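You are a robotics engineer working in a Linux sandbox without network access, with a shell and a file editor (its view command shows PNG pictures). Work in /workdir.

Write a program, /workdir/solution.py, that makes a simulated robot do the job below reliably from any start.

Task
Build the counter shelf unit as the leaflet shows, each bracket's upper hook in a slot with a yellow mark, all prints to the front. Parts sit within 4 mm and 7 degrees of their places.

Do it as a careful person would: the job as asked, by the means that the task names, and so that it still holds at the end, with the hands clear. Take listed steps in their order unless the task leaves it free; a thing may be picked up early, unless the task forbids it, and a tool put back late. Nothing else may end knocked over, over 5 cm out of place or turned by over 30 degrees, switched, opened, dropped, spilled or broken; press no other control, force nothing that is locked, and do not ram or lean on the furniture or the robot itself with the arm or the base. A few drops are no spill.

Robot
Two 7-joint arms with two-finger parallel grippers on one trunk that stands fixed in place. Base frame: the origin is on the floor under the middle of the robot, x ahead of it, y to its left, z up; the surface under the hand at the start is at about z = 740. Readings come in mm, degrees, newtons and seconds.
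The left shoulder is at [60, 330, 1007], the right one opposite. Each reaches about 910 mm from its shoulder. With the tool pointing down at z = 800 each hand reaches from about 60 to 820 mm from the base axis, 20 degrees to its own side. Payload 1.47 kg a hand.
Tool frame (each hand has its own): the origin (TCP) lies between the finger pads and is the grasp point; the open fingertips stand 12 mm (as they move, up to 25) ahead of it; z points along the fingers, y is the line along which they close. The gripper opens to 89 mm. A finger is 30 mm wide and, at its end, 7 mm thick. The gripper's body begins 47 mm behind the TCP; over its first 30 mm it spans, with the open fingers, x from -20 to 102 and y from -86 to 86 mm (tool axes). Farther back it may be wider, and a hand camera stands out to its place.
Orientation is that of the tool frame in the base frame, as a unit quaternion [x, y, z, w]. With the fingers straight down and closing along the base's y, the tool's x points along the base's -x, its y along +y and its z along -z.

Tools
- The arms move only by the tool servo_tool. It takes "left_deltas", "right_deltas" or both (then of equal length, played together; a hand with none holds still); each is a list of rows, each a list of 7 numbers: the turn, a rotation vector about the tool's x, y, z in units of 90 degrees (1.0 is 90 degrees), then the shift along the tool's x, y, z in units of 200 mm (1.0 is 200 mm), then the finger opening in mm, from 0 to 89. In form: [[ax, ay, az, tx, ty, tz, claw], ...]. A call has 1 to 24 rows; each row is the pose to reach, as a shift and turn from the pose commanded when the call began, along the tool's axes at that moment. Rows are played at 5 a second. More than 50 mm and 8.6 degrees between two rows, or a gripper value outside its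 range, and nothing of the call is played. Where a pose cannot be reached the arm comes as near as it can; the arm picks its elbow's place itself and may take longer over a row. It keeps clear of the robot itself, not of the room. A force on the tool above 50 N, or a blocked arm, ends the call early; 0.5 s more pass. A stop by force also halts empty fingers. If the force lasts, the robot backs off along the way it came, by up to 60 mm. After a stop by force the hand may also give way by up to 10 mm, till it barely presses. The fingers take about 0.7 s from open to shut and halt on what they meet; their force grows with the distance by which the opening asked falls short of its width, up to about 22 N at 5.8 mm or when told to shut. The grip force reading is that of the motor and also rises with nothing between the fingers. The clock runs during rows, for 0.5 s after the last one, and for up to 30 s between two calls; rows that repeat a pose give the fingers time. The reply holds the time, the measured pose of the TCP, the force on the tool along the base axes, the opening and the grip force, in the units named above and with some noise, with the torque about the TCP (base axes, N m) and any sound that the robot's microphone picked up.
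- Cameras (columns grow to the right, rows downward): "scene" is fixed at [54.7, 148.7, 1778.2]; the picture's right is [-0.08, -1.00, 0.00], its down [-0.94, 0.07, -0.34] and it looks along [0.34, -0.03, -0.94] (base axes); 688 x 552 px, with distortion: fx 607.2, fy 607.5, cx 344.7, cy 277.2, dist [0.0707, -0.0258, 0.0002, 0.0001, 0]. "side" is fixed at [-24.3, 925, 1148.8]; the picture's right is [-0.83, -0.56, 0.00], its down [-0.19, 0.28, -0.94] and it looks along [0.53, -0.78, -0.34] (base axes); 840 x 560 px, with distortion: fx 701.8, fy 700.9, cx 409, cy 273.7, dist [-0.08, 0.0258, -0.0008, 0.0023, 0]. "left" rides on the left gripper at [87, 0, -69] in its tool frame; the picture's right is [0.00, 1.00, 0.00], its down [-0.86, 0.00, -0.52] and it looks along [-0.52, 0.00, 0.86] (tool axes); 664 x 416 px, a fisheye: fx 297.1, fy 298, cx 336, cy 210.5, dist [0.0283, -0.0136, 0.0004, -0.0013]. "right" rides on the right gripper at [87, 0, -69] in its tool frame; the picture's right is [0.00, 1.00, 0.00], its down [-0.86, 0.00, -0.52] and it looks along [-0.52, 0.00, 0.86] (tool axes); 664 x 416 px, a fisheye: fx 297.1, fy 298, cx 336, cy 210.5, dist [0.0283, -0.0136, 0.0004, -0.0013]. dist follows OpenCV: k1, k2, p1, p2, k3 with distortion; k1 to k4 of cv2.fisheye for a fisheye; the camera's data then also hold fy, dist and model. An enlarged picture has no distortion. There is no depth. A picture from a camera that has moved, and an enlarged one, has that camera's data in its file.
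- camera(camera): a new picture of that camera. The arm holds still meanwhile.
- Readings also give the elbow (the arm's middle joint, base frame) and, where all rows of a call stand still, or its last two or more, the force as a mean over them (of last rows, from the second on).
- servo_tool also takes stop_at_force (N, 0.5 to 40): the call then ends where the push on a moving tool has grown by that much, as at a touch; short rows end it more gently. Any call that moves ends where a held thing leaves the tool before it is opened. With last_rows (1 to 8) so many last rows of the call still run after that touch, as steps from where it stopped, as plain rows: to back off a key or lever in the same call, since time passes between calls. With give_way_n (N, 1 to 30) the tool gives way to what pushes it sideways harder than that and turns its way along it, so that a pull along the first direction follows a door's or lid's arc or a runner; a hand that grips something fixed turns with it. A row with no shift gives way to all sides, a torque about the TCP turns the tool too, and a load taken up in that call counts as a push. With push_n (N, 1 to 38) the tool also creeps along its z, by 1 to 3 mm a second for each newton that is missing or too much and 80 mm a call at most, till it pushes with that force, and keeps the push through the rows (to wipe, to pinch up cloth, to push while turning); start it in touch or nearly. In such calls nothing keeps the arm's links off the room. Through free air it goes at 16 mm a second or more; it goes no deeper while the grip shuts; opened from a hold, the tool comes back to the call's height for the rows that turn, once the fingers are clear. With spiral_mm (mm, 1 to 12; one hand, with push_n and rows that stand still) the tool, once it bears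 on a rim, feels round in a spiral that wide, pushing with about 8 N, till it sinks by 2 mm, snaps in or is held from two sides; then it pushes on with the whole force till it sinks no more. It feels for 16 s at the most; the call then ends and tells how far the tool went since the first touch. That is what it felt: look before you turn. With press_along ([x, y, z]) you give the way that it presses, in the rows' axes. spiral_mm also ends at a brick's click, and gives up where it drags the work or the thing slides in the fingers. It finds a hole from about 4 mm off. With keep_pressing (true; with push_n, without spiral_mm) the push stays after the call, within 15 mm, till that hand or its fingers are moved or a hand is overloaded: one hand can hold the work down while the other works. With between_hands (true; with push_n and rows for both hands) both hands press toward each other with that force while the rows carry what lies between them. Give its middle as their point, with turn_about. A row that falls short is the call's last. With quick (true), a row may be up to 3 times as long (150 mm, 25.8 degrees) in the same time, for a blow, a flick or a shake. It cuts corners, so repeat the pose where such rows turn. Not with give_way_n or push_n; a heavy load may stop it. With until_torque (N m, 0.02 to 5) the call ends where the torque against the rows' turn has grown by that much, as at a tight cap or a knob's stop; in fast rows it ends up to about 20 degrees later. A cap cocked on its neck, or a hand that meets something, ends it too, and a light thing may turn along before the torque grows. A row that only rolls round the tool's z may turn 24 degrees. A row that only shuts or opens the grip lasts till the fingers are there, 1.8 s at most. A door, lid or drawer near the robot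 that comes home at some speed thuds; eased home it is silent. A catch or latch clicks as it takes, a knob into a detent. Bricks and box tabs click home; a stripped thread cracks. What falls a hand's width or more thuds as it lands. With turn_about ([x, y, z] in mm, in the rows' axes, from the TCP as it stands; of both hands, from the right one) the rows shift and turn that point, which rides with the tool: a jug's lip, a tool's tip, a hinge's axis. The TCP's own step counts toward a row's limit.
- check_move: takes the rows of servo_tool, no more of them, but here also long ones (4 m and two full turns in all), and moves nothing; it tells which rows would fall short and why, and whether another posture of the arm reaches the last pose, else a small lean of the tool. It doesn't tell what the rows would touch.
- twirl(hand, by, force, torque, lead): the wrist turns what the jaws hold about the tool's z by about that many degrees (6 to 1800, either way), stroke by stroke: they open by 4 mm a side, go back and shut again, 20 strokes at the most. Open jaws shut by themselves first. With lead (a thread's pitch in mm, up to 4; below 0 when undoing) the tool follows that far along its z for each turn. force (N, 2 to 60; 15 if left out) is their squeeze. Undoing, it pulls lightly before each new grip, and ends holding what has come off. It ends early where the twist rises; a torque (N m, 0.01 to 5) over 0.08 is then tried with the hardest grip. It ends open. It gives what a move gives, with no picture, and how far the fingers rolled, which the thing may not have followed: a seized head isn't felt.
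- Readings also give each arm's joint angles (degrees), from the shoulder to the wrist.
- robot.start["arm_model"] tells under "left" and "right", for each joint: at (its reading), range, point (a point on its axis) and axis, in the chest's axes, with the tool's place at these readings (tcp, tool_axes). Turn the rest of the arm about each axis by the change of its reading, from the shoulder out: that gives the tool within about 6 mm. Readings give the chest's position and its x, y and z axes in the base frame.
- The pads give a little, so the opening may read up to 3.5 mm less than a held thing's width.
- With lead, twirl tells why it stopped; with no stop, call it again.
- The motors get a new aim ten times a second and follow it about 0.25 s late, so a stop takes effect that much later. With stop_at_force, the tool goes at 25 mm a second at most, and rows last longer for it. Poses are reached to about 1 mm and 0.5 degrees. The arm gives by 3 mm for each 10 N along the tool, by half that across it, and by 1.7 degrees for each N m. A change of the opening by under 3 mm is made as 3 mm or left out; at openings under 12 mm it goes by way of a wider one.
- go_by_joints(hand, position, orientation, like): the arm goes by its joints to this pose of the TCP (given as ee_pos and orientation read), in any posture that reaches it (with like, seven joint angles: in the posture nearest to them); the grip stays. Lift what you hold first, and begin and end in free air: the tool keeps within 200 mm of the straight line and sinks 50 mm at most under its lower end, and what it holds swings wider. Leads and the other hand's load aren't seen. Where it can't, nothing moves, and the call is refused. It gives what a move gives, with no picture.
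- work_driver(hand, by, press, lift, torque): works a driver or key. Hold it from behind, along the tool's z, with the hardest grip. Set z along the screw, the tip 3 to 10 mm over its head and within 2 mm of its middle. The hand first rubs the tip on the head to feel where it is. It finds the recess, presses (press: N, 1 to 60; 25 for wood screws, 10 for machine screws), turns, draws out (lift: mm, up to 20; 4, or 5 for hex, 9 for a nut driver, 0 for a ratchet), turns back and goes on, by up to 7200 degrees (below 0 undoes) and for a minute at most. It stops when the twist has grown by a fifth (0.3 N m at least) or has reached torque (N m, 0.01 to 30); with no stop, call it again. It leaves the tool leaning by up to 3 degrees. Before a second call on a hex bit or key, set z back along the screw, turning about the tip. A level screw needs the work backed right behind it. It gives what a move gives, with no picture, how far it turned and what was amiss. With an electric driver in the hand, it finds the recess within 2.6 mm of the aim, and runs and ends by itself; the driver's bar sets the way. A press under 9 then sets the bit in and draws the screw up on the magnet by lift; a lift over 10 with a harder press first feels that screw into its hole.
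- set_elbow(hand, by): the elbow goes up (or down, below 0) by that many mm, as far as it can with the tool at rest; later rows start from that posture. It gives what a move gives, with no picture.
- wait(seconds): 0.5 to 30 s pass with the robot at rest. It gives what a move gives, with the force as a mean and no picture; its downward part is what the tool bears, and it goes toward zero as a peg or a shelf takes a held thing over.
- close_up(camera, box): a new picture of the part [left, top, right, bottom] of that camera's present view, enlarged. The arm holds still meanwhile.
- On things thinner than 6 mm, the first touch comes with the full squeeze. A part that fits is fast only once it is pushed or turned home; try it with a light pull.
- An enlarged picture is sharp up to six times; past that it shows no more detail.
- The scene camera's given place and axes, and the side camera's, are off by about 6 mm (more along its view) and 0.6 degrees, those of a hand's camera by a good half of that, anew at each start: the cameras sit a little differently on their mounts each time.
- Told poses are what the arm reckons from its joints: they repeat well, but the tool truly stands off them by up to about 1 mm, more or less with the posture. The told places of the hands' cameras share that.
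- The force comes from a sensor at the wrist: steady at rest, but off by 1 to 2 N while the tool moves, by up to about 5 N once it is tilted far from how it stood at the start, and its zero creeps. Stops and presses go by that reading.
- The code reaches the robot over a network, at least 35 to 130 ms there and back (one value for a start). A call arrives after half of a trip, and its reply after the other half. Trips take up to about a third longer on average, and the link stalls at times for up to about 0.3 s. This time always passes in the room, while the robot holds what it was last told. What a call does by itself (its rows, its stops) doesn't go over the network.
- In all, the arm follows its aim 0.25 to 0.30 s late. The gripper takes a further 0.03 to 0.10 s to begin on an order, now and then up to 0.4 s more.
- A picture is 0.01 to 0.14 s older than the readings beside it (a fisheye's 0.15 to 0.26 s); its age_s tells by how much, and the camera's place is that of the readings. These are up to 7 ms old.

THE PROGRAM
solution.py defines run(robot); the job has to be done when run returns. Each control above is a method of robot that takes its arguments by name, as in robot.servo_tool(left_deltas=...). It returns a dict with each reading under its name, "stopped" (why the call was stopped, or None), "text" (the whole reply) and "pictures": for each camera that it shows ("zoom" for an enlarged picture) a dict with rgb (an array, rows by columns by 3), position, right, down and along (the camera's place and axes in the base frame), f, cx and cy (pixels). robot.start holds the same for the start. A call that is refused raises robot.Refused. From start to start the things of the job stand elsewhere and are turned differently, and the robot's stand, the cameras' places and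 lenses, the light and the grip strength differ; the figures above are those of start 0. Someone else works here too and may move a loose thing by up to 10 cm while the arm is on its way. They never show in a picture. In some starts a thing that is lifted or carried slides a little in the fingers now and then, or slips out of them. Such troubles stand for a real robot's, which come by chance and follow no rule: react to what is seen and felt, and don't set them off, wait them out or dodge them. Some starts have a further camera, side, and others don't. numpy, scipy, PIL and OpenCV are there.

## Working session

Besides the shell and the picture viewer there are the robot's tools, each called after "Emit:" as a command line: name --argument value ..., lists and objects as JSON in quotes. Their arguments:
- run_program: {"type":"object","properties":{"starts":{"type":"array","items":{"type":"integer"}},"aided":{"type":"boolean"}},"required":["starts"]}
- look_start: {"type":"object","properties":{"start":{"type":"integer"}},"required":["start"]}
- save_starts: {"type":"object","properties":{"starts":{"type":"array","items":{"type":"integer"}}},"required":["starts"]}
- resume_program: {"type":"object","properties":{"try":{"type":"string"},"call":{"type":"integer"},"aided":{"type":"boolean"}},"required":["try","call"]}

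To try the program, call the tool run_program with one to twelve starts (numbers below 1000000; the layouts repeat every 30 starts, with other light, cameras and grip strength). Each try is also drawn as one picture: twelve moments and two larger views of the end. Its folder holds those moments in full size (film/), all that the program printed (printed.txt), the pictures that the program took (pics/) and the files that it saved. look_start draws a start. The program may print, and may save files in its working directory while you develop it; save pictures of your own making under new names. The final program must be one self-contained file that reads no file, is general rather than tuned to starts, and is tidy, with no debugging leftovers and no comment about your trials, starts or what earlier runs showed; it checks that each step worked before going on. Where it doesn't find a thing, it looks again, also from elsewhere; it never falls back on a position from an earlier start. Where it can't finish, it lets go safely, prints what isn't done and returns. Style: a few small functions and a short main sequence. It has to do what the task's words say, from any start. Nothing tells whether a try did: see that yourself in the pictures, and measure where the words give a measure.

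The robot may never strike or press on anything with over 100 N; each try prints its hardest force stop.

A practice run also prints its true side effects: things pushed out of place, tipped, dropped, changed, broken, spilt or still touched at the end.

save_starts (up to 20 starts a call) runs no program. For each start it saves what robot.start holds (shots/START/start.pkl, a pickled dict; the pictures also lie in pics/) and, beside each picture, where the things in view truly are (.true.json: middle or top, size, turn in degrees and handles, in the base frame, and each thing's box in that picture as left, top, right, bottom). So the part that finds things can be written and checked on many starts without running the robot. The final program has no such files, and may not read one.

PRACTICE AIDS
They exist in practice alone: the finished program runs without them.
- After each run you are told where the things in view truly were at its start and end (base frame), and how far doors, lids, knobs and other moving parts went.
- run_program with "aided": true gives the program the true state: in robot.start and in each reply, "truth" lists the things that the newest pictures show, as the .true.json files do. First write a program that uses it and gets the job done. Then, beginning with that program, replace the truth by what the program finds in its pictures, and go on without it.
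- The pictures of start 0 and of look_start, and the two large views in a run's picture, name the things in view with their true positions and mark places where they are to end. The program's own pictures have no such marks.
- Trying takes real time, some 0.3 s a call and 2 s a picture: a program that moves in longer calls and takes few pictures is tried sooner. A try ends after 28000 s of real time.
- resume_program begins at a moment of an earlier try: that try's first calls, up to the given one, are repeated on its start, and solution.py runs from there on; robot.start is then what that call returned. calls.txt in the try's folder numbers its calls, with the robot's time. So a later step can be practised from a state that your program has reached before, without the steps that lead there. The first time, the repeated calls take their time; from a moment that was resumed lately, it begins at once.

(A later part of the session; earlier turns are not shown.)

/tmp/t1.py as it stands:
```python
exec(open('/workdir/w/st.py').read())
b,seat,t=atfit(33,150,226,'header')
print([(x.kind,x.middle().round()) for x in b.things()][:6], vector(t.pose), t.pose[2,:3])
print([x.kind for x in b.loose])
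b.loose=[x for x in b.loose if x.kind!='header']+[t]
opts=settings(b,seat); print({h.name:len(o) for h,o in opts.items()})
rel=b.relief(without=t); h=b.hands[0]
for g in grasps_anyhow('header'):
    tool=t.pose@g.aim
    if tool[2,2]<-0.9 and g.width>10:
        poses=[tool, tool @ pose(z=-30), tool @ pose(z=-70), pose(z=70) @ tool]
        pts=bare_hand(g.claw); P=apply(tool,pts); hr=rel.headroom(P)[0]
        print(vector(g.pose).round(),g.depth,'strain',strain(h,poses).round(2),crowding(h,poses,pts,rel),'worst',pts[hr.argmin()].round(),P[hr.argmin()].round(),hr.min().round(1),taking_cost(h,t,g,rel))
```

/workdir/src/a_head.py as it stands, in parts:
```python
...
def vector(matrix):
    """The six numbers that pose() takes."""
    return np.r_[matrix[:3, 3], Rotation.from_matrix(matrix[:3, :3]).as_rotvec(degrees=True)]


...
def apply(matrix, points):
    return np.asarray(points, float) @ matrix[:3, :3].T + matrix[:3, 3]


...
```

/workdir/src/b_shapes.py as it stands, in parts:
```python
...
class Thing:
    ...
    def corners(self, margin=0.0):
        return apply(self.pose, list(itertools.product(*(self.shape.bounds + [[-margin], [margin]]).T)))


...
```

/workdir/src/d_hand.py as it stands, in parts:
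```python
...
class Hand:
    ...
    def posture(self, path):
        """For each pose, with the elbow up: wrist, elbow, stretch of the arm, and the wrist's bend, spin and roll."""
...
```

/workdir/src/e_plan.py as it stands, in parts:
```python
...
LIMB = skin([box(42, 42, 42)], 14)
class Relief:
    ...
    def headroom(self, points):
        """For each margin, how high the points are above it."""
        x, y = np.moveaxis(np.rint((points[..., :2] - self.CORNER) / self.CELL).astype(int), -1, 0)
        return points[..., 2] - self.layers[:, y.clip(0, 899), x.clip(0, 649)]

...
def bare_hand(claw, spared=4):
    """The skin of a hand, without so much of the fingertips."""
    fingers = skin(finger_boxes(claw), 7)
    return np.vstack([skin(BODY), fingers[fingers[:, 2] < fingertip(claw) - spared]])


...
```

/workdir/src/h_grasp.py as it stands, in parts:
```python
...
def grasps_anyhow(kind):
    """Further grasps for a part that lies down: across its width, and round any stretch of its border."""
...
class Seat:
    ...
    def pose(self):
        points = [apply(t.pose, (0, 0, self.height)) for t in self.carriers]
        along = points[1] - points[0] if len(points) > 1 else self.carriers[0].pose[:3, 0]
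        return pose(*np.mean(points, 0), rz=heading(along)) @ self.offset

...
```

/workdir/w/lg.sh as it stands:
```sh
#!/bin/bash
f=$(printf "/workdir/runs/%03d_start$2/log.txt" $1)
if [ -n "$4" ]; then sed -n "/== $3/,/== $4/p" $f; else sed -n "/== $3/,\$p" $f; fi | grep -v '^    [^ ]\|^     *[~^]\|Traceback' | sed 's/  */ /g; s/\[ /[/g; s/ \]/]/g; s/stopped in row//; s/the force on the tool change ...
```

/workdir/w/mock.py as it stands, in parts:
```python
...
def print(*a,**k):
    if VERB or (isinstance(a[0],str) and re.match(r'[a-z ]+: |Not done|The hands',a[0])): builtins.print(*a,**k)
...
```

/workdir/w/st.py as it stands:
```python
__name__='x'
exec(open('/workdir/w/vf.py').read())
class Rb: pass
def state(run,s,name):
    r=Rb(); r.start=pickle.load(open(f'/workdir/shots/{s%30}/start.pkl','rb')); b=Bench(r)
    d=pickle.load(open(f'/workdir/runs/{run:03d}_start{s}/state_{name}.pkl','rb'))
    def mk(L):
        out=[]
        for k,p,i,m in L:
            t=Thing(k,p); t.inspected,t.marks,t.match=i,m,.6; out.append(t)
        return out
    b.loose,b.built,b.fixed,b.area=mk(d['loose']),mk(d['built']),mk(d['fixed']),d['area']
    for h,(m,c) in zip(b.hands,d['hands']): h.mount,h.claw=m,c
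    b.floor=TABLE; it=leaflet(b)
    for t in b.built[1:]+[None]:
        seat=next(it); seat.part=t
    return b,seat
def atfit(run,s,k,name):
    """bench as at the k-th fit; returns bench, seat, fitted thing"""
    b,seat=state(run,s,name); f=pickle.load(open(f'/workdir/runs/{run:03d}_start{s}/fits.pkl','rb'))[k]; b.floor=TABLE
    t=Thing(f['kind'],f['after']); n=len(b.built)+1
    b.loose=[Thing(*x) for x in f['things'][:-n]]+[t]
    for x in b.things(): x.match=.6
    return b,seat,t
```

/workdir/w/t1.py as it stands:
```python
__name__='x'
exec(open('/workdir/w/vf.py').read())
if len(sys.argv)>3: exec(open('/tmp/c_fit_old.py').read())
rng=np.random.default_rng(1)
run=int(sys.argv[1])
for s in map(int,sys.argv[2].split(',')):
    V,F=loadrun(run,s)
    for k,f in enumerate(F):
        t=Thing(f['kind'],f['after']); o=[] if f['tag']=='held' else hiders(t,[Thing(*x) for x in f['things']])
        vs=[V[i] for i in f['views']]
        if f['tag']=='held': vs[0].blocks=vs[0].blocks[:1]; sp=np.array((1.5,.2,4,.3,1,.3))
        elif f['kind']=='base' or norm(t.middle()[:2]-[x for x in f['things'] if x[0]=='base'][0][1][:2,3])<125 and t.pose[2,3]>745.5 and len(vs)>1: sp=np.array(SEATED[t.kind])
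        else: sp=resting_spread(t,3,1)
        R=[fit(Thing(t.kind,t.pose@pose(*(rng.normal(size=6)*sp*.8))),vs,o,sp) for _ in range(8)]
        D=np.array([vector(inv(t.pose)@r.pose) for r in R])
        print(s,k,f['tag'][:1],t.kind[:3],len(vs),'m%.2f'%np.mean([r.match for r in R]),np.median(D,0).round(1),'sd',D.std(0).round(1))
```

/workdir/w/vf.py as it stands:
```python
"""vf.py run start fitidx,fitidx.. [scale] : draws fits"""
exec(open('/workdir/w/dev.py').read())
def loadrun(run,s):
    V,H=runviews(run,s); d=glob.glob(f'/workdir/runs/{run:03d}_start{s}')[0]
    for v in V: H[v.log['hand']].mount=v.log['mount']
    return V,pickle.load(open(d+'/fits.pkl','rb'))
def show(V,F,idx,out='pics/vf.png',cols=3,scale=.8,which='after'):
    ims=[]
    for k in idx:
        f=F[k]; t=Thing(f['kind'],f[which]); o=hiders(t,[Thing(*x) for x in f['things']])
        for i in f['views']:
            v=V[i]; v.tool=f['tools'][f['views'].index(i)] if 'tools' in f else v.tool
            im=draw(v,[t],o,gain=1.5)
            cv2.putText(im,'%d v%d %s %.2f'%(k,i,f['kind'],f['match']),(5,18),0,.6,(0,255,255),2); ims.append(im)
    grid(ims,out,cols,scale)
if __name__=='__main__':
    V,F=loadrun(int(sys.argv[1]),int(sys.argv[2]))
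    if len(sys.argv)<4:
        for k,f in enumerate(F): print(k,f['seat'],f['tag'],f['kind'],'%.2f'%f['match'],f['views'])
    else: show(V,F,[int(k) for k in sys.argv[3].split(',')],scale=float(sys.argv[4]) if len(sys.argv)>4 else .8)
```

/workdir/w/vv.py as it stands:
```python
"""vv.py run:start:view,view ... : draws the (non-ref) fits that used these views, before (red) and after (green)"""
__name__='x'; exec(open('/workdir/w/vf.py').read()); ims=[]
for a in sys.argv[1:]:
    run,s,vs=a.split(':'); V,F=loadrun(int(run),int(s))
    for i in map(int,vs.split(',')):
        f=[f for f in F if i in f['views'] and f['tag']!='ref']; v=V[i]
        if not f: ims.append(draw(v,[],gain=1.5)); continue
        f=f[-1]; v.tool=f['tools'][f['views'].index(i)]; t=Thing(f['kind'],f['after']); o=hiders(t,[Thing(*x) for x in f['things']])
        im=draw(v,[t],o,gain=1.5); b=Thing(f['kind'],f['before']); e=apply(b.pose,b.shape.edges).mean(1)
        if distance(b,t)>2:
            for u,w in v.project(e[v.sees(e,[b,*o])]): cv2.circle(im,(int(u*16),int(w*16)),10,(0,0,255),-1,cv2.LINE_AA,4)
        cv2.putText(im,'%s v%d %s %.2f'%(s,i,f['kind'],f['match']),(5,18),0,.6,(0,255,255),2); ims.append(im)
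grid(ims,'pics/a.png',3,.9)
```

```bash
cd /workdir && export OMP_NUM_THREADS=1; cat >> /tmp/t1.py <<'EOF'
print('----')
for g in grasps_anyhow('header'):
    tool=t.pose@g.aim
    if tool[2,2]<-0.9 and g.width>10 and abs(abs(g.pose[0,3])-22)<1:
        for P0 in [tool, tool @ pose(z=-30), tool @ pose(z=-70), pose(z=70) @ tool]:
            pts=bare_hand(g.claw); P=apply(P0,pts); hr=rel.headroom(P)[0]
            w,e=h.posture(P0)[:2]; limb=np.concatenate([(w+k*(e-w))+LIMB for k in (0,.2,.4)]); hl=rel.headroom(limb)[0]
            print('worst',pts[hr.argmin()].round(),P[hr.argmin()].round(),hr.min().round(1),'limb',limb[hl.argmin()].round(),hl.min().round())
        print()
print(vector(b.fixed[0].pose), b.fixed[0].corners().round())
EOF
python3 /tmp/t1.py | sed -n '/----/,$p'
```

```text
----
worst [-16. -41.  11.] [684. 425. 747.] 6.5 limb [567. 358. 977.] 219.0
worst [ -2. -80. -75.] [741. 420. 856.] -53.9 limb [ 572.  359. 1007.] 249.0
worst [ -2. -80. -39.] [742. 420. 860.] -50.1 limb [ 578.  360. 1047.] 307.0
worst [-16. -41.  11.] [684. 425. 817.] 76.5 limb [ 567.  358. 1047.] 289.0

worst [-16. -41.  11.] [683. 425. 741.] 0.6 limb [566. 358. 971.] 213.0
worst [-16. -41.  11.] [688. 426. 770.] 30.3 limb [ 571.  359. 1001.] 243.0
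worst [  2. -80. -39.] [741. 415. 854.] -56.0 limb [ 577.  359. 1041.] 301.0
worst [-16. -41.  11.] [683. 425. 811.] 70.6 limb [ 566.  358. 1041.] 283.0

worst [-16. -41.  11.] [690. 382. 747.] 6.6 limb [573. 320. 977.] 219.0
worst [ -2. -80. -75.] [747. 377. 856.] -53.9 limb [ 577.  321. 1007.] 267.0
worst [ -7. -80. -39.] [747. 382. 860.] -50.1 limb [ 583.  322. 1047.] 307.0
worst [-16. -41.  11.] [690. 382. 817.] 76.6 limb [ 573.  320. 1047.] 289.0

worst [-16. -41.  11.] [689. 382. 741.] 0.7 limb [572. 320. 972.] 213.0
worst [-16. -41.  11.] [694. 383. 770.] 30.3 limb [ 576.  321. 1001.] 261.0
worst [ -7. -80. -45.] [747. 382. 860.] -50.1 limb [ 582.  321. 1041.] 301.0
worst [-16. -41.  11.] [689. 382. 811.] 70.7 limb [ 572.  320. 1042.] 283.0

worst [16. 41. 11.] [690. 382. 747.] 6.6 limb [573. 320. 977.] 219.0
worst [  2.  80. -75.] [747. 377. 856.] -53.9 limb [ 577.  321. 1007.] 267.0
worst [  7.  80. -39.] [747. 382. 860.] -50.1 limb [ 583.  322. 1047.] 307.0
worst [16. 41. 11.] [690. 382. 817.] 76.6 limb [ 573.  320. 1047.] 289.0

worst [16. 41. 11.] [689. 382. 741.] 0.7 limb [572. 320. 972.] 213.0
worst [16. 41. 11.] [694. 383. 770.] 30.3 limb [ 576.  321. 1001.] 261.0
worst [  7.  80. -45.] [747. 382. 860.] -50.1 limb [ 582.  321. 1041.] 301.0
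worst [16. 41. 11.] [689. 382. 811.] 70.7 limb [ 572.  320. 1042.] 283.0

worst [16. 41. 11.] [684. 425. 747.] 6.5 limb [567. 358. 977.] 219.0
worst [  2.  80. -75.] [741. 420. 856.] -53.9 limb [ 572.  359. 1007.] 249.0
worst [  2.  80. -39.] [742. 420. 860.] -50.1 limb [ 578.  360. 1047.] 307.0
worst [16. 41. 11.] [684. 425. 817.] 76.5 limb [ 567.  358. 1047.] 289.0

worst [16. 41. 11.] [683. 425. 741.] 0.6 limb [566. 358. 971.] 213.0
worst [16. 41. 11.] [688. 426. 770.] 30.3 limb [ 571.  359. 1001.] 243.0
worst [ -2.  80. -39.] [741. 415. 854.] -56.0 limb [ 577.  359. 1041.] 301.0
worst [16. 41. 11.] [683. 425. 811.] 70.6 limb [ 566.  358. 1041.] 283.0

[698.11 101.5  741.68  -0.28   0.48 -88.53] [[ 704.  312.  742.]
 [ 706.  311. 1006.]
 [ 848.  315.  741.]
 [ 850.  315. 1005.]
 [ 714. -108.  741.]
 [ 717. -109. 1005.]
 [ 858. -104.  740.]
 [ 861. -105. 1004.]]
```

```bash
cd /workdir && w/lg.sh 33 177 "bottom fence" "lower panel" | cut -c1-420; w/lg.sh 33 177 "upper fence" | cut -c1-220 | head -60
```

```text
== bottom fence call 194 t 353.7 cpu 88
 plan right 30.4 [4.43 -0. 44.7 -0. -170. -0.] 16 0.0
 inspect fence [(0.76, -0.29), (0.76, 0.23)]
 fit fence 0.76 [-0. -0.03 -0.02 -0.05 -0. -0.] v [42, 43]
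 plan right 30.4 [4.43 0. 44.7 179.32 0. -15.69] 16 0.0
 inspect fence [(0.6, -0.26), (0.6, 0.23)]
 fit fence 0.61 [-0.01 -0. -0.04 -0.03 0.05 0.01] v [44, 45]
 plan left 30.4 [2.22 0. 43.7 179.83 0. -7.85] 16 0.0
 fit fence 0.74 [-0.1 1.82 -0.96 -0.39 0.07 -0.09] v [46, 47]
 fit fence 0.83 [-0.04 0.06 0. -0.08 0. -0.06] v [48]
 gripped 2.9 [-0.3 -0.1 -0.5] [-0.22 -0. -0.13 -0. 0.46 0.]
 [229] stop:  4 (left hand): the held thing left the tool; the commanded pose i
bottom fence: the fence slipped from the fingers
 stray fence 0.58 0.64 [263. -59. 761.] [264. -61. 752.]
 stray fence 0.57 0.57 [268. -63. 754.] [267. -60. 759.]
 stray fence 0.56 0.57 [268. -60. 764.] [268. -60. 760.]
 stray fence 0.54 0.68 [267. -58. 764.] [266. -61. 751.]
 stray fence 0.54 0.48 [261. -62. 772.] [248. -53. 767.]
 stray fence 0.52 0.58 [269. -61. 766.] [268. -60. 760.]
 stray fence 0.52 0.59 [265. -57. 774.] [268. -60. 760.]
 stray fence 0.49 0.62 [266. -68. 774.] [265. -60. 756.]
 fit seated fence 0.56 [0.19 -0.38 -9.63 -0.04 -0.27 -0.21] v [57, 56, 54, 52, 58]
[('pla', 0.59, 397, -48, 749), ('sma', 0.58, 328, 210, 752), ('hol', 0.62, 565, 498, 749), ('she', 0.54, 462, 497, 756), ('she', 0.56, 330, 469, 756), ('pan', 0.62, 400, -47, 795), ('pan', 0.62, 455, 
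 inspect fence [(0.65, 0.0), (0.65, 0.0), (0.67, 0.0), (0.64, 0.0)]
 fit fence 0.67 [-0. 0.01 0.01 0.01 0. -0.] v [59, 60, 61]
 plan left 27.4 [40.5 0. 41.49 180. 0. 0.] 27 9.899494936611664
 fit fence 0.84 [0.48 -0.09 -0.33 0.35 0.04 0.09] v [62, 63]
 fit fence 0.83 [-0. -0.02 0.03 0.11 -0. -0.01] v [64]
 [295] stop:  7 (left hand): F
bottom fence: the fingers did not get round the fence
 plan left 28.4 [40.5 -0. 41.49 0. 180. 0.] 27 9.899494936611664
 short left [1. -4. -1. 0. 0. 0.] [-34.2, -33.8, 104.2, 129.0, 30.2, 43.1, 144.6]
 fit fence 0.79 [0.16 1.96 2.51 -5.83 -0.72 0.68] v [65, 66]
 fit fence 0.72 [-0. -0.09 0.09 0.46 -0.03 -0.03] v [67]
 [322] stop:  7 (left hand): F
bottom fence: the fingers did not get round the fence
 plan right 9.7 [-13.5 -0. 41.49 0. 180. 0.] 27 9.899494936611664
 fit fence 0.70 [-0.82 1.79 1.53 6.02 0.81 -0.61] v [68, 69]
 fit fence 0.65 [-0.06 0.46 -0.48 -2.44 -0.07 -0.06] v [70]
 [346] stop:  2 (right hand): F
bottom fence: the fingers did not get round the fence
 plan left 10.0 [-67.5 0. 41.49 180. 0. 0.] 27 9.899494936611664
 fit fence 0.57 [0.37 1.7 -0.69 4.85 0.42 -0.2] v [71, 72]
 fit fence 0.66 [-0.02 0.49 -0.45 -2.85 -0.05 -0.07] v [73]
 [370] stop:  2 (left hand): F
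 gripped 0.0 [-1.3 -0.1 5.6] [-1.3 -0. 6.09 -0. -0.32 -0.]
bottom fence: the fence is not between the fingers
 gone fence 0.6443449880602017 7.826100635502558
 stray fence 0.64 0.57 [269. -61. 759.] [271. -63. 760.]
 stray fence 0.61 0.63 [263. -60. 759.] [266. -45. 749.]
 stray fence 0.59 0.57 [271. -56. 762.] [271. -63. 760.]
 stray fence 0.59 0.59 [268. -62. 766.] [271. -62. 760.]
 stray fence 0.56 0.58 [270. -65. 771.] [271. -62. 761.]
 stray fence 0.56 0.60 [268. -58. 773.] [271. -63. 760.]
 stray fence 0.55 0.52 [269. -53. 764.] [268. -48. 758.]
 stray fence 0.55 0.57 [272. -62. 769.] [271. -63. 760.]
 fit seated fence 0.55 [0.04 -0.03 -9.73 -0.53 -0.28 -0.15] v [82, 81, 79, 77, 83]
[('pla', 0.59, 397, -48, 749), ('sma', 0.58, 328, 210, 752), ('hol', 0.62, 565, 498, 749), ('she', 0.54, 462, 497, 756), ('she', 0.56, 330, 469, 756), ('pan', 0.62, 400, -47, 795), ('pan', 0.62, 455, 
 inspect fence [(0.81, 0.0), (0.78, 0.0), (0.79, 0.0), (0.79, 0.0)]
 fit fence 0.81 [0.02 -0. 0.01 -0.01 0. -0.] v [84, 85, 86]
 plan right 31.5 [0. 0. 42.49 180. 0. 0.] 16 0.0
 fit fence 0.78 [1.64 4.06 0.16 -0.72 0.04 -0.6] v [87, 88]
 fit fence 0.84 [-0.02 0.05 0.02 -0.11 0. -0.07] v [89]
 gripped 3.1 [-0.7 -0.7 0.5] [-0.14 -0. 0.64 -0. 0.3 0.]
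 fit base 0.61 [0.44 -0.79 1.11 0.03 0.01 -0.01] v [90, 91]
 fit ref base 0.56 [-0.6 -0.84 -0.06 0. 0.02 -0.02] v [92]
 fit held fence 0.78 [0.44 0. 0.78 0. 0.24 0.] v [92]
 at [0.93 0.24 14.92]
 fit ref base 0.56 [-0.54 1.25 -0.66 -0.02 0.03 -0.02] v [93]
 fit held fence 0.75 [0.02 0. 0.55 0. 0.15 0.] v [93]
 [462] stop:  4 (right hand): F
 felt [0. 0. -4. 0.] at [-0.08 -0.25 -0.38] [-0.1 -0.7 1.1]
 fit ref base 0.57 [-0.6 1.52 -0.45 -0.01 0.04 -0.02] v [94]
 fit held fence 0.60 [0.23 -0. -0.14 0. 0.29 -0.] v [94]
 short left [-411. 155. 136. 28. 30. 128.] [52.1, -95.7, 22.0, 169.0, -13.3, 94.4, -44.1]
 short left [-411. 155. 136. 28. 30. 128.] [52.1, -95.7, 22.0, 169.0, -13.3, 94.4, -44.1]
 unwind left [52.1, -95.7, 22.0, 169.0, -13.3, 94.4, -44.1] [52. -96. -52. 87. -9. 94. -30.]
 unwind left [37.7, -49.9, -92.9, 84.0, 38.6, 105.9, -66.3] [15. -24. -52. 87. 25. 98. -66.]
 unwind left [15.2, -24.3, -52.2, 86.9, 25.1, 97.7, -66.2] [15. -7. -52. 87. -6. 92. 2.]
 fit seated fence 0.72 [-0.26 -0.32 -0.36 0.03 0.06 -0.03] v [95, 96]
== lower panel call 480 t 854.2 cpu 182
== upper fence call 1431 t 2344.5 cpu 339
 plan left 29.6 [-13.5 0. -11.49 0. 0. -180.] 27 9.899494936611664
 inspect fence [(0.61, 0.0), (0.61, 0.0), (0.6, 0.0), (0.6, 0.0)]
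 fit fence 0.62 [-0. -0. 0.02 -0. 0.02 0.] v [257, 258, 259]
 plan left 28.6 [67.5 0. 41.49 180. 0. 0.] 23 5.9166556643697925
 fit fence 0.80 [-0.33 0.08 -0.06 -1.11 0.22 0.06] v [260, 261]
 fit fence 0.77 [0.03 -0.04 0. 0.08 -0.03 -0.09] v [262]
 [1453] stop:  3 (left hand): F
upper fence: the fingers did not get round the fence
 plan right 36.8 [85.78 -0. 45.08 0. 160. 0.] 23 5.9166556643697925
 fit fence 0.72 [1.4 1.11 -0.01 -0.66 -0.47 0.21] v [263, 264]
 fit fence 0.79 [-0.01 0.04 -0.09 0.08 0.07 0.09] v [265]
 [1476] stop:  7 (right hand): F
upper fence: the fingers did not get round the fence
upper fence: no fence is within reach
 gone fence 0.0 8.145178010578794
 stray fence 0.47 0.68 [326. -73. 758.] [329. -69. 761.]
 stray fence 0.45 0.68 [329. -65. 766.] [329. -69. 761.]
 stray fence 0.42 0.69 [339. -53. 757.] [329. -69. 760.]
 stray fence 0.42 0.68 [321. -76. 766.] [329. -69. 761.]
 stray fence 0.41 0.68 [334. -62. 753.] [329. -69. 761.]
 stray fence 0.41 0.68 [320. -85. 760.] [329. -69. 761.]
 stray fence 0.41 0.68 [330. -70. 749.] [329. -69. 761.]
 stray fence 0.41 0.49 [341. -48. 762.] [341. -46. 761.]
 fit seated fence 0.46 [-1.18 -0.9 -7.33 1.06 -0.46 -0.46] v [274, 271, 269, 275, 273]
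[('pla', 0.59, 397, -48, 749), ('sma', 0.58, 328, 210, 752), ('hol', 0.62, 565, 498, 749), ('div', 0.54, 328, 320, 764), ('div', 0.52, 331, 258, 764), ('hea', 0.59, 644, 282, 778), ('fen', 0.68, 329, 
 inspect fence [(0.69, 0.0), (0.69, 0.0), (0.68, 0.0), (0.68, 0.0)]
 fit fence 0.71 [-0.01 -0. 0.01 0.02 0. -0.] v [276, 277, 278]
upper fence: no fence is within reach
[('pla', 0.59, 397, -48, 749), ('sma', 0.58, 328, 210, 752), ('hol', 0.62, 565, 498, 749), ('div', 0.54, 328, 320, 764), ('div', 0.52, 331, 258, 764), ('hea', 0.59, 644, 282, 778), ('fen', 0.68, 327, 
 inspect fence [(0.68, 0.0), (0.68, 0.0), (0.68, 0.0), (0.67, 0.0)]
 fit fence 0.69 [0.01 0. 0. 0. -0. -0.] v [289, 290, 291]
upper fence: no fence is within reach
[('pla', 0.59, 397, -48, 749), ('sma', 0.58, 328, 210, 752), ('hol', 0.62, 565, 498, 749), ('div', 0.54, 328, 320, 764), ('div', 0.52, 331, 258, 764), ('hea', 0.59, 644, 282, 778), ('fen', 0.68, 327, 
 inspect fence [(0.71, -0.3), (0.71, 0.0), (0.71, 0.0), (0.71, 0.0)]
 fit fence 0.72 [-0. -0. 0. -0. -0. -0.] v [302, 303, 304]
upper fence: no fence is within reach
[('pla', 0.59, 397, -48, 749), ('sma', 0.58, 328, 210, 752), ('hol', 0.62, 565, 498, 749), ('div', 0.54, 328, 320, 764), ('div', 0.52, 331, 258, 764), ('hea', 0.59, 644, 282, 778), ('fen', 0.68, 328, 
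 inspect fence [(0.74, 0.0), (0.74, 0.0), (0.73, 0.0), (0.73, 0.0)]
 fit fence 0.75 [0. 0. 0.01 0. -0. -0.] v [315, 316, 317]
upper fence: no fence is within reach
[('pla', 0.59, 397, -48, 749), ('sma', 0.58, 328, 210, 752), ('hol', 0.62, 565, 498, 749), ('div', 0.54, 328, 320, 764), ('div', 0.52, 331, 258, 764), ('hea', 0.59, 644, 282, 778), ('fen', 0.68, 327, 
 inspect fence [(0.69, 0.0), (0.66, 0.0), (0.68, 0.0), (0.66, 0.0)]
 fit fence 0.67 [0. -0.05 0.02 -0.09 0.02 -0.01] v [328, 329, 330]
upper fence: no fence is within reach
Not done, as the upper fence could not be set. Still to be set: 1 x fence, 2 x divider, 1 x header.
calls 1712 sim 2832.7 real 2916 cpu 439
```

```bash
cd /workdir && cat runs/033_start178/log.txt | cut -c1-500 | head -75
```

```text
[('pla', 0.51, 611, -147, 748), ('sma', 0.34, 769, 399, 751), ('she', 0.5, 674, 400, 757), ('she', 0.47, 512, 411, 757), ('pan', 0.49, 624, -148, 795), ('pan', 0.53, 676, -148, 795), ('fen', 0.59, 530, -144, 761), ('fen', 0.53, 483, -142, 760), ('fen', 0.51, 571, -146, 762), ('div', 0.45, 513, 251, 764), ('div', 0.45, 515, 184, 763), ('div', 0.42, 519, 123, 764), ('div', 0.39, 521, 59, 764), ('bra', 0.43, 506, 215, 763), ('bra', 0.42, 508, 150, 764), ('bra', 0.39, 516, 26, 764), ('hea', 0.41, 82
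  unwind left [109.8, 4.8, -153.6, 87.0, 2.0, 91.9, -4.2] [ 15.  -7. -52.  87.  -6.  92.   2.]
[('pla', 0.54, 615, -146, 749), ('sma', 0.58, 518, 135, 752), ('hol', 0.57, 765, 398, 749), ('she', 0.53, 672, 397, 757), ('she', 0.49, 507, 407, 757), ('pan', 0.61, 671, -145, 794), ('pan', 0.59, 617, -145, 794), ('fen', 0.59, 523, -146, 762), ('fen', 0.56, 564, -143, 761), ('fen', 0.58, 480, -146, 760), ('div', 0.55, 512, 246, 764), ('div', 0.47, 518, 59, 764), ('div', 0.48, 518, 183, 764), ('div', 0.46, 515, 121, 764), ('bra', 0.53, 509, 26, 765), ('bra', 0.56, 506, 152, 765), ('bra', 0.52, 5
[('pla', 0.54), ('sma', 0.58), ('hol', 0.57), ('she', 0.53), ('she', 0.49), ('pan', 0.61), ('pan', 0.59), ('fen', 0.59), ('fen', 0.56), ('fen', 0.58), ('div', 0.55), ('div', 0.47), ('div', 0.48), ('div', 0.46), ('bra', 0.53), ('bra', 0.56), ('bra', 0.52), ('bra', 0.51), ('hea', 0.58), ('upr', 0.54), ('upr', 0.57), ('bas', 0.5), ('lea', 0.49)] [array([ 1.95,  0.42,  1.67, -0.01,  0.2 , -0.25]), array([-3.3 ,  2.7 ,  0.37, -0.48,  0.1 ,  0.12])]
== left upright call 63 t 135.1 cpu 75
  fit  base 0.68 [ 0.51 -0.23  0.22 -0.05 -0.1  -0.23] v [18, 19]
  fit  base 0.72 [ 0.16  0.29 -0.28 -0.    0.03  0.  ] v [20]
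  gripped 10.0 [1.  0.  0.3] [-0.27  0.    0.34 -0.    0.3  -0.  ]
  dragged [-40  30   0] [613.  135.  791.1] [ 7.3 -5.6  0.1] 10.0
  base [718.8  137.45 740.37   0.42  -0.5  -84.65]
 plan right 38.3 [-20.02  -0.   128.42   0.   120.     0.  ] 40 0.0
  inspect upright [(0.73, 0.3), (0.35, -0.29), (0.72, 0.0), (0.35, -0.3)]
  fit  upright 0.73 [ 0.01  0.01 -0.03  0.   -0.    0.  ] v [31, 32]
 plan right 38.2 [-20.02  -0.   128.42   0.   120.     0.  ] 40 0.0
  fit  upright 0.64 [ 1.37 -0.58 -0.2  -0.12 -0.15 -0.06] v [33, 34]
  fit  upright 0.64 [ 0.08  0.1  -0.04  0.06  0.03 -0.03] v [35]
  gripped 20.0 [-0.1  0.2  0.2] [-0.21  0.   -0.4  -0.   -0.18 -0.  ]
  inspect upright [(0.69, 0.0)]
  fit shown upright 0.69 [-1.36 -0.62  0.1  -0.03  0.49  0.13] v [36, 37]
  fit  upright 0.72 [0.42 0.56 0.44 0.08 0.01 0.47] v [38, 39]
  fit  upright 0.82 [ 0.12  0.08 -0.15 -0.02 -0.07 -0.5 ] v [40]
  gripped 34.1 [0.2 0.7 0.5] [ 0.1  -0.    0.6  -0.   -0.12 -0.  ]
   short left [-1. -1. -4.  0.  0. -0.] [34.0, 31.3, -37.1, 73.5, 17.9, 70.8, 4.0]
  fit  base 0.63 [ 0.9  -0.76  0.57 -0.05 -0.01  0.01] v [41, 42]
  fit ref base 0.66 [-0.13  0.96 -0.39 -0.    0.   -0.01] v [43]
  fit held upright 0.67 [-0.   -0.46 -0.05  0.09  0.    0.  ] v [43]
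   at [ 0.09 -0.14 37.26]
  fit ref base 0.64 [-0.24  0.93 -0.36 -0.    0.    0.  ] v [44]
  fit held upright 0.67 [-0.   -0.43  0.31  0.11  0.    0.  ] v [44]
  felt [ 0.  0. -4.  0.] at [-0.13  0.9  -0.13] [0.  1.  3.6]
  fit ref base 0.63 [-0.17  0.89 -0.62 -0.    0.   -0.  ] v [45]
  fit held upright 0.64 [-0.   -1.01  0.03 -0.13  0.    0.  ] v [45]
  fit seated upright 0.70 [ 0.01 -0.25 -0.38 -0.09 -0.03 -0.12] v [46, 47]
== right upright call 227 t 406.7 cpu 89
 plan left 40.1 [  0.    18.94 127.8   90.73 -90.73  52.38] 62 8.029746973073289
  inspect upright [(0.72, 0.0), (0.36, -0.3), (0.73, 0.3), (0.36, -0.24)]
  fit  upright 0.73 [ 0.03  0.01  0.03  0.   -0.01  0.01] v [48, 49]
 plan left 33.3 [  -0.    -11.8   211.94 -110.4  -110.4   -29.58] 60 0.0
  fit  upright 0.69 [-0.15 -0.94 -0.1  -0.16 -0.07  0.26] v [50, 51]
  fit  upright 0.78 [-0.13  0.12 -0.07  0.01 -0.06  0.08] v [52]
  gripped 34.1 [0.4 0.8 0.4] [-0.37  0.    0.2  -0.   -0.07 -0.  ]
  fit  base 0.62 [ 0.27 -0.03  0.72 -0.04  0.01 -0.07] v [53, 54]
  fit ref base 0.62 [ 0.3  -0.15 -0.29 -0.    0.01  0.02] v [55]
  fit held upright 0.64 [-0.    1.35  0.15  0.29 -0.   -0.  ] v [55]
   at [-0.09  0.08 38.24]
  fit ref base 0.59 [ 0.09 -0.12 -0.39 -0.    0.01  0.02] v [56]
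  fit held upright 0.57 [-0.    1.03  0.08  0.16 -0.   -0.  ] v [56]
  felt [ 0.  0. -4.  0.] at [-0.23  0.81 -1.53] [0.  0.9 1.6]
  fit ref base 0.60 [ 0.08 -0.11 -0.37 -0.    0.02  0.02] v [57]
  fit held upright 0.59 [-0.   -0.2   0.41 -0.16 -0.   -0.  ] v [57]
  fit seated upright 0.67 [ 0.1  -0.28 -0.86 -0.12 -0.08  0.08] v [58, 59]
== bottom fence call 288 t 494.7 cpu 95
 plan left 30.0 [  0.     0.    42.49 180.     0.     0.  ] 16 0.0
  inspect fence [(0.81, -0.3), (0.81, 0.3)]
  fit  fence 0.81 [ 0.   -0.07  0.04 -0.14  0.01 -0.01] v [60, 61]
 plan left 30.0 [  0.     0.    42.49 180.     0.     0.  ] 16 0.0
  unwind right [-60.6, -3.9, 17.5, 86.4, 1.1, 92.2, -3.5] [ 15.  -7. -52.  87.  -6.  92.   2.]
  fit  fence 0.83 [ 1.02 -0.46  0.31 -0.09  0.03 -0.2 ] v [62, 63]
  fit  fence 0.88 [ 0.06  0.14 -0.01 -0.05  0.   -0.01] v [64]
  gripped 2.9 [0.7 1.1 0.7] [0.02 0.   0.46 0.   0.29 0.  ]
  fit  base 0.62 [-0.03  0.61 -0.83 -0.01  0.03  0.07] v [65, 66]
  fit ref base 0.64 [-1.62 -0.2  -0.61 -0.01 -0.01  0.01] v [67]
  fit held fence 0.81 [ 0.61  0.    0.25  0.   -0.11  0.  ] v [67]
   at [ 0.17 -0.65 14.82]
  fit ref base 0.60 [-1.57 -0.05 -0.99 -0.01 -0.01  0.01] v [68]
  fit held fence 0.84 [ 0.61 -0.    0.43  0.   -0.1   0.  ] v [68]
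   [345] stop: stopped in row 5 (left hand): the force on the tool changed by as much as was as
  felt [ 0.  0. -4.  0.] at [-0.26 -0.08 -0.58] [0.1 1.2 0.8]
  fit ref base 0.55 [-1.58 -0.15 -0.77  0.   -0.    0.  ] v [69]
  fit held fence 0.76 [ 0.47 -0.    0.31  0.   -0.11  0.  ] v [69]
  fit seated fence 0.75 [ 0.15 -0.11 -0.45 -0.28  0.11 -0.15] v [70, 71]
== lower panel call 357 t 595.2 cpu 102
lower panel: the place of the lower panel is out of reach
lower panel: the place of the lower panel is out of reach
lower panel: the place of the lower panel is out of reach
```

```bash
cd /workdir && export OMP_NUM_THREADS=1; python3 w/vv.py 33:177:59,60,64,257,258,262,276,277,278
```

```text
(no output)
```

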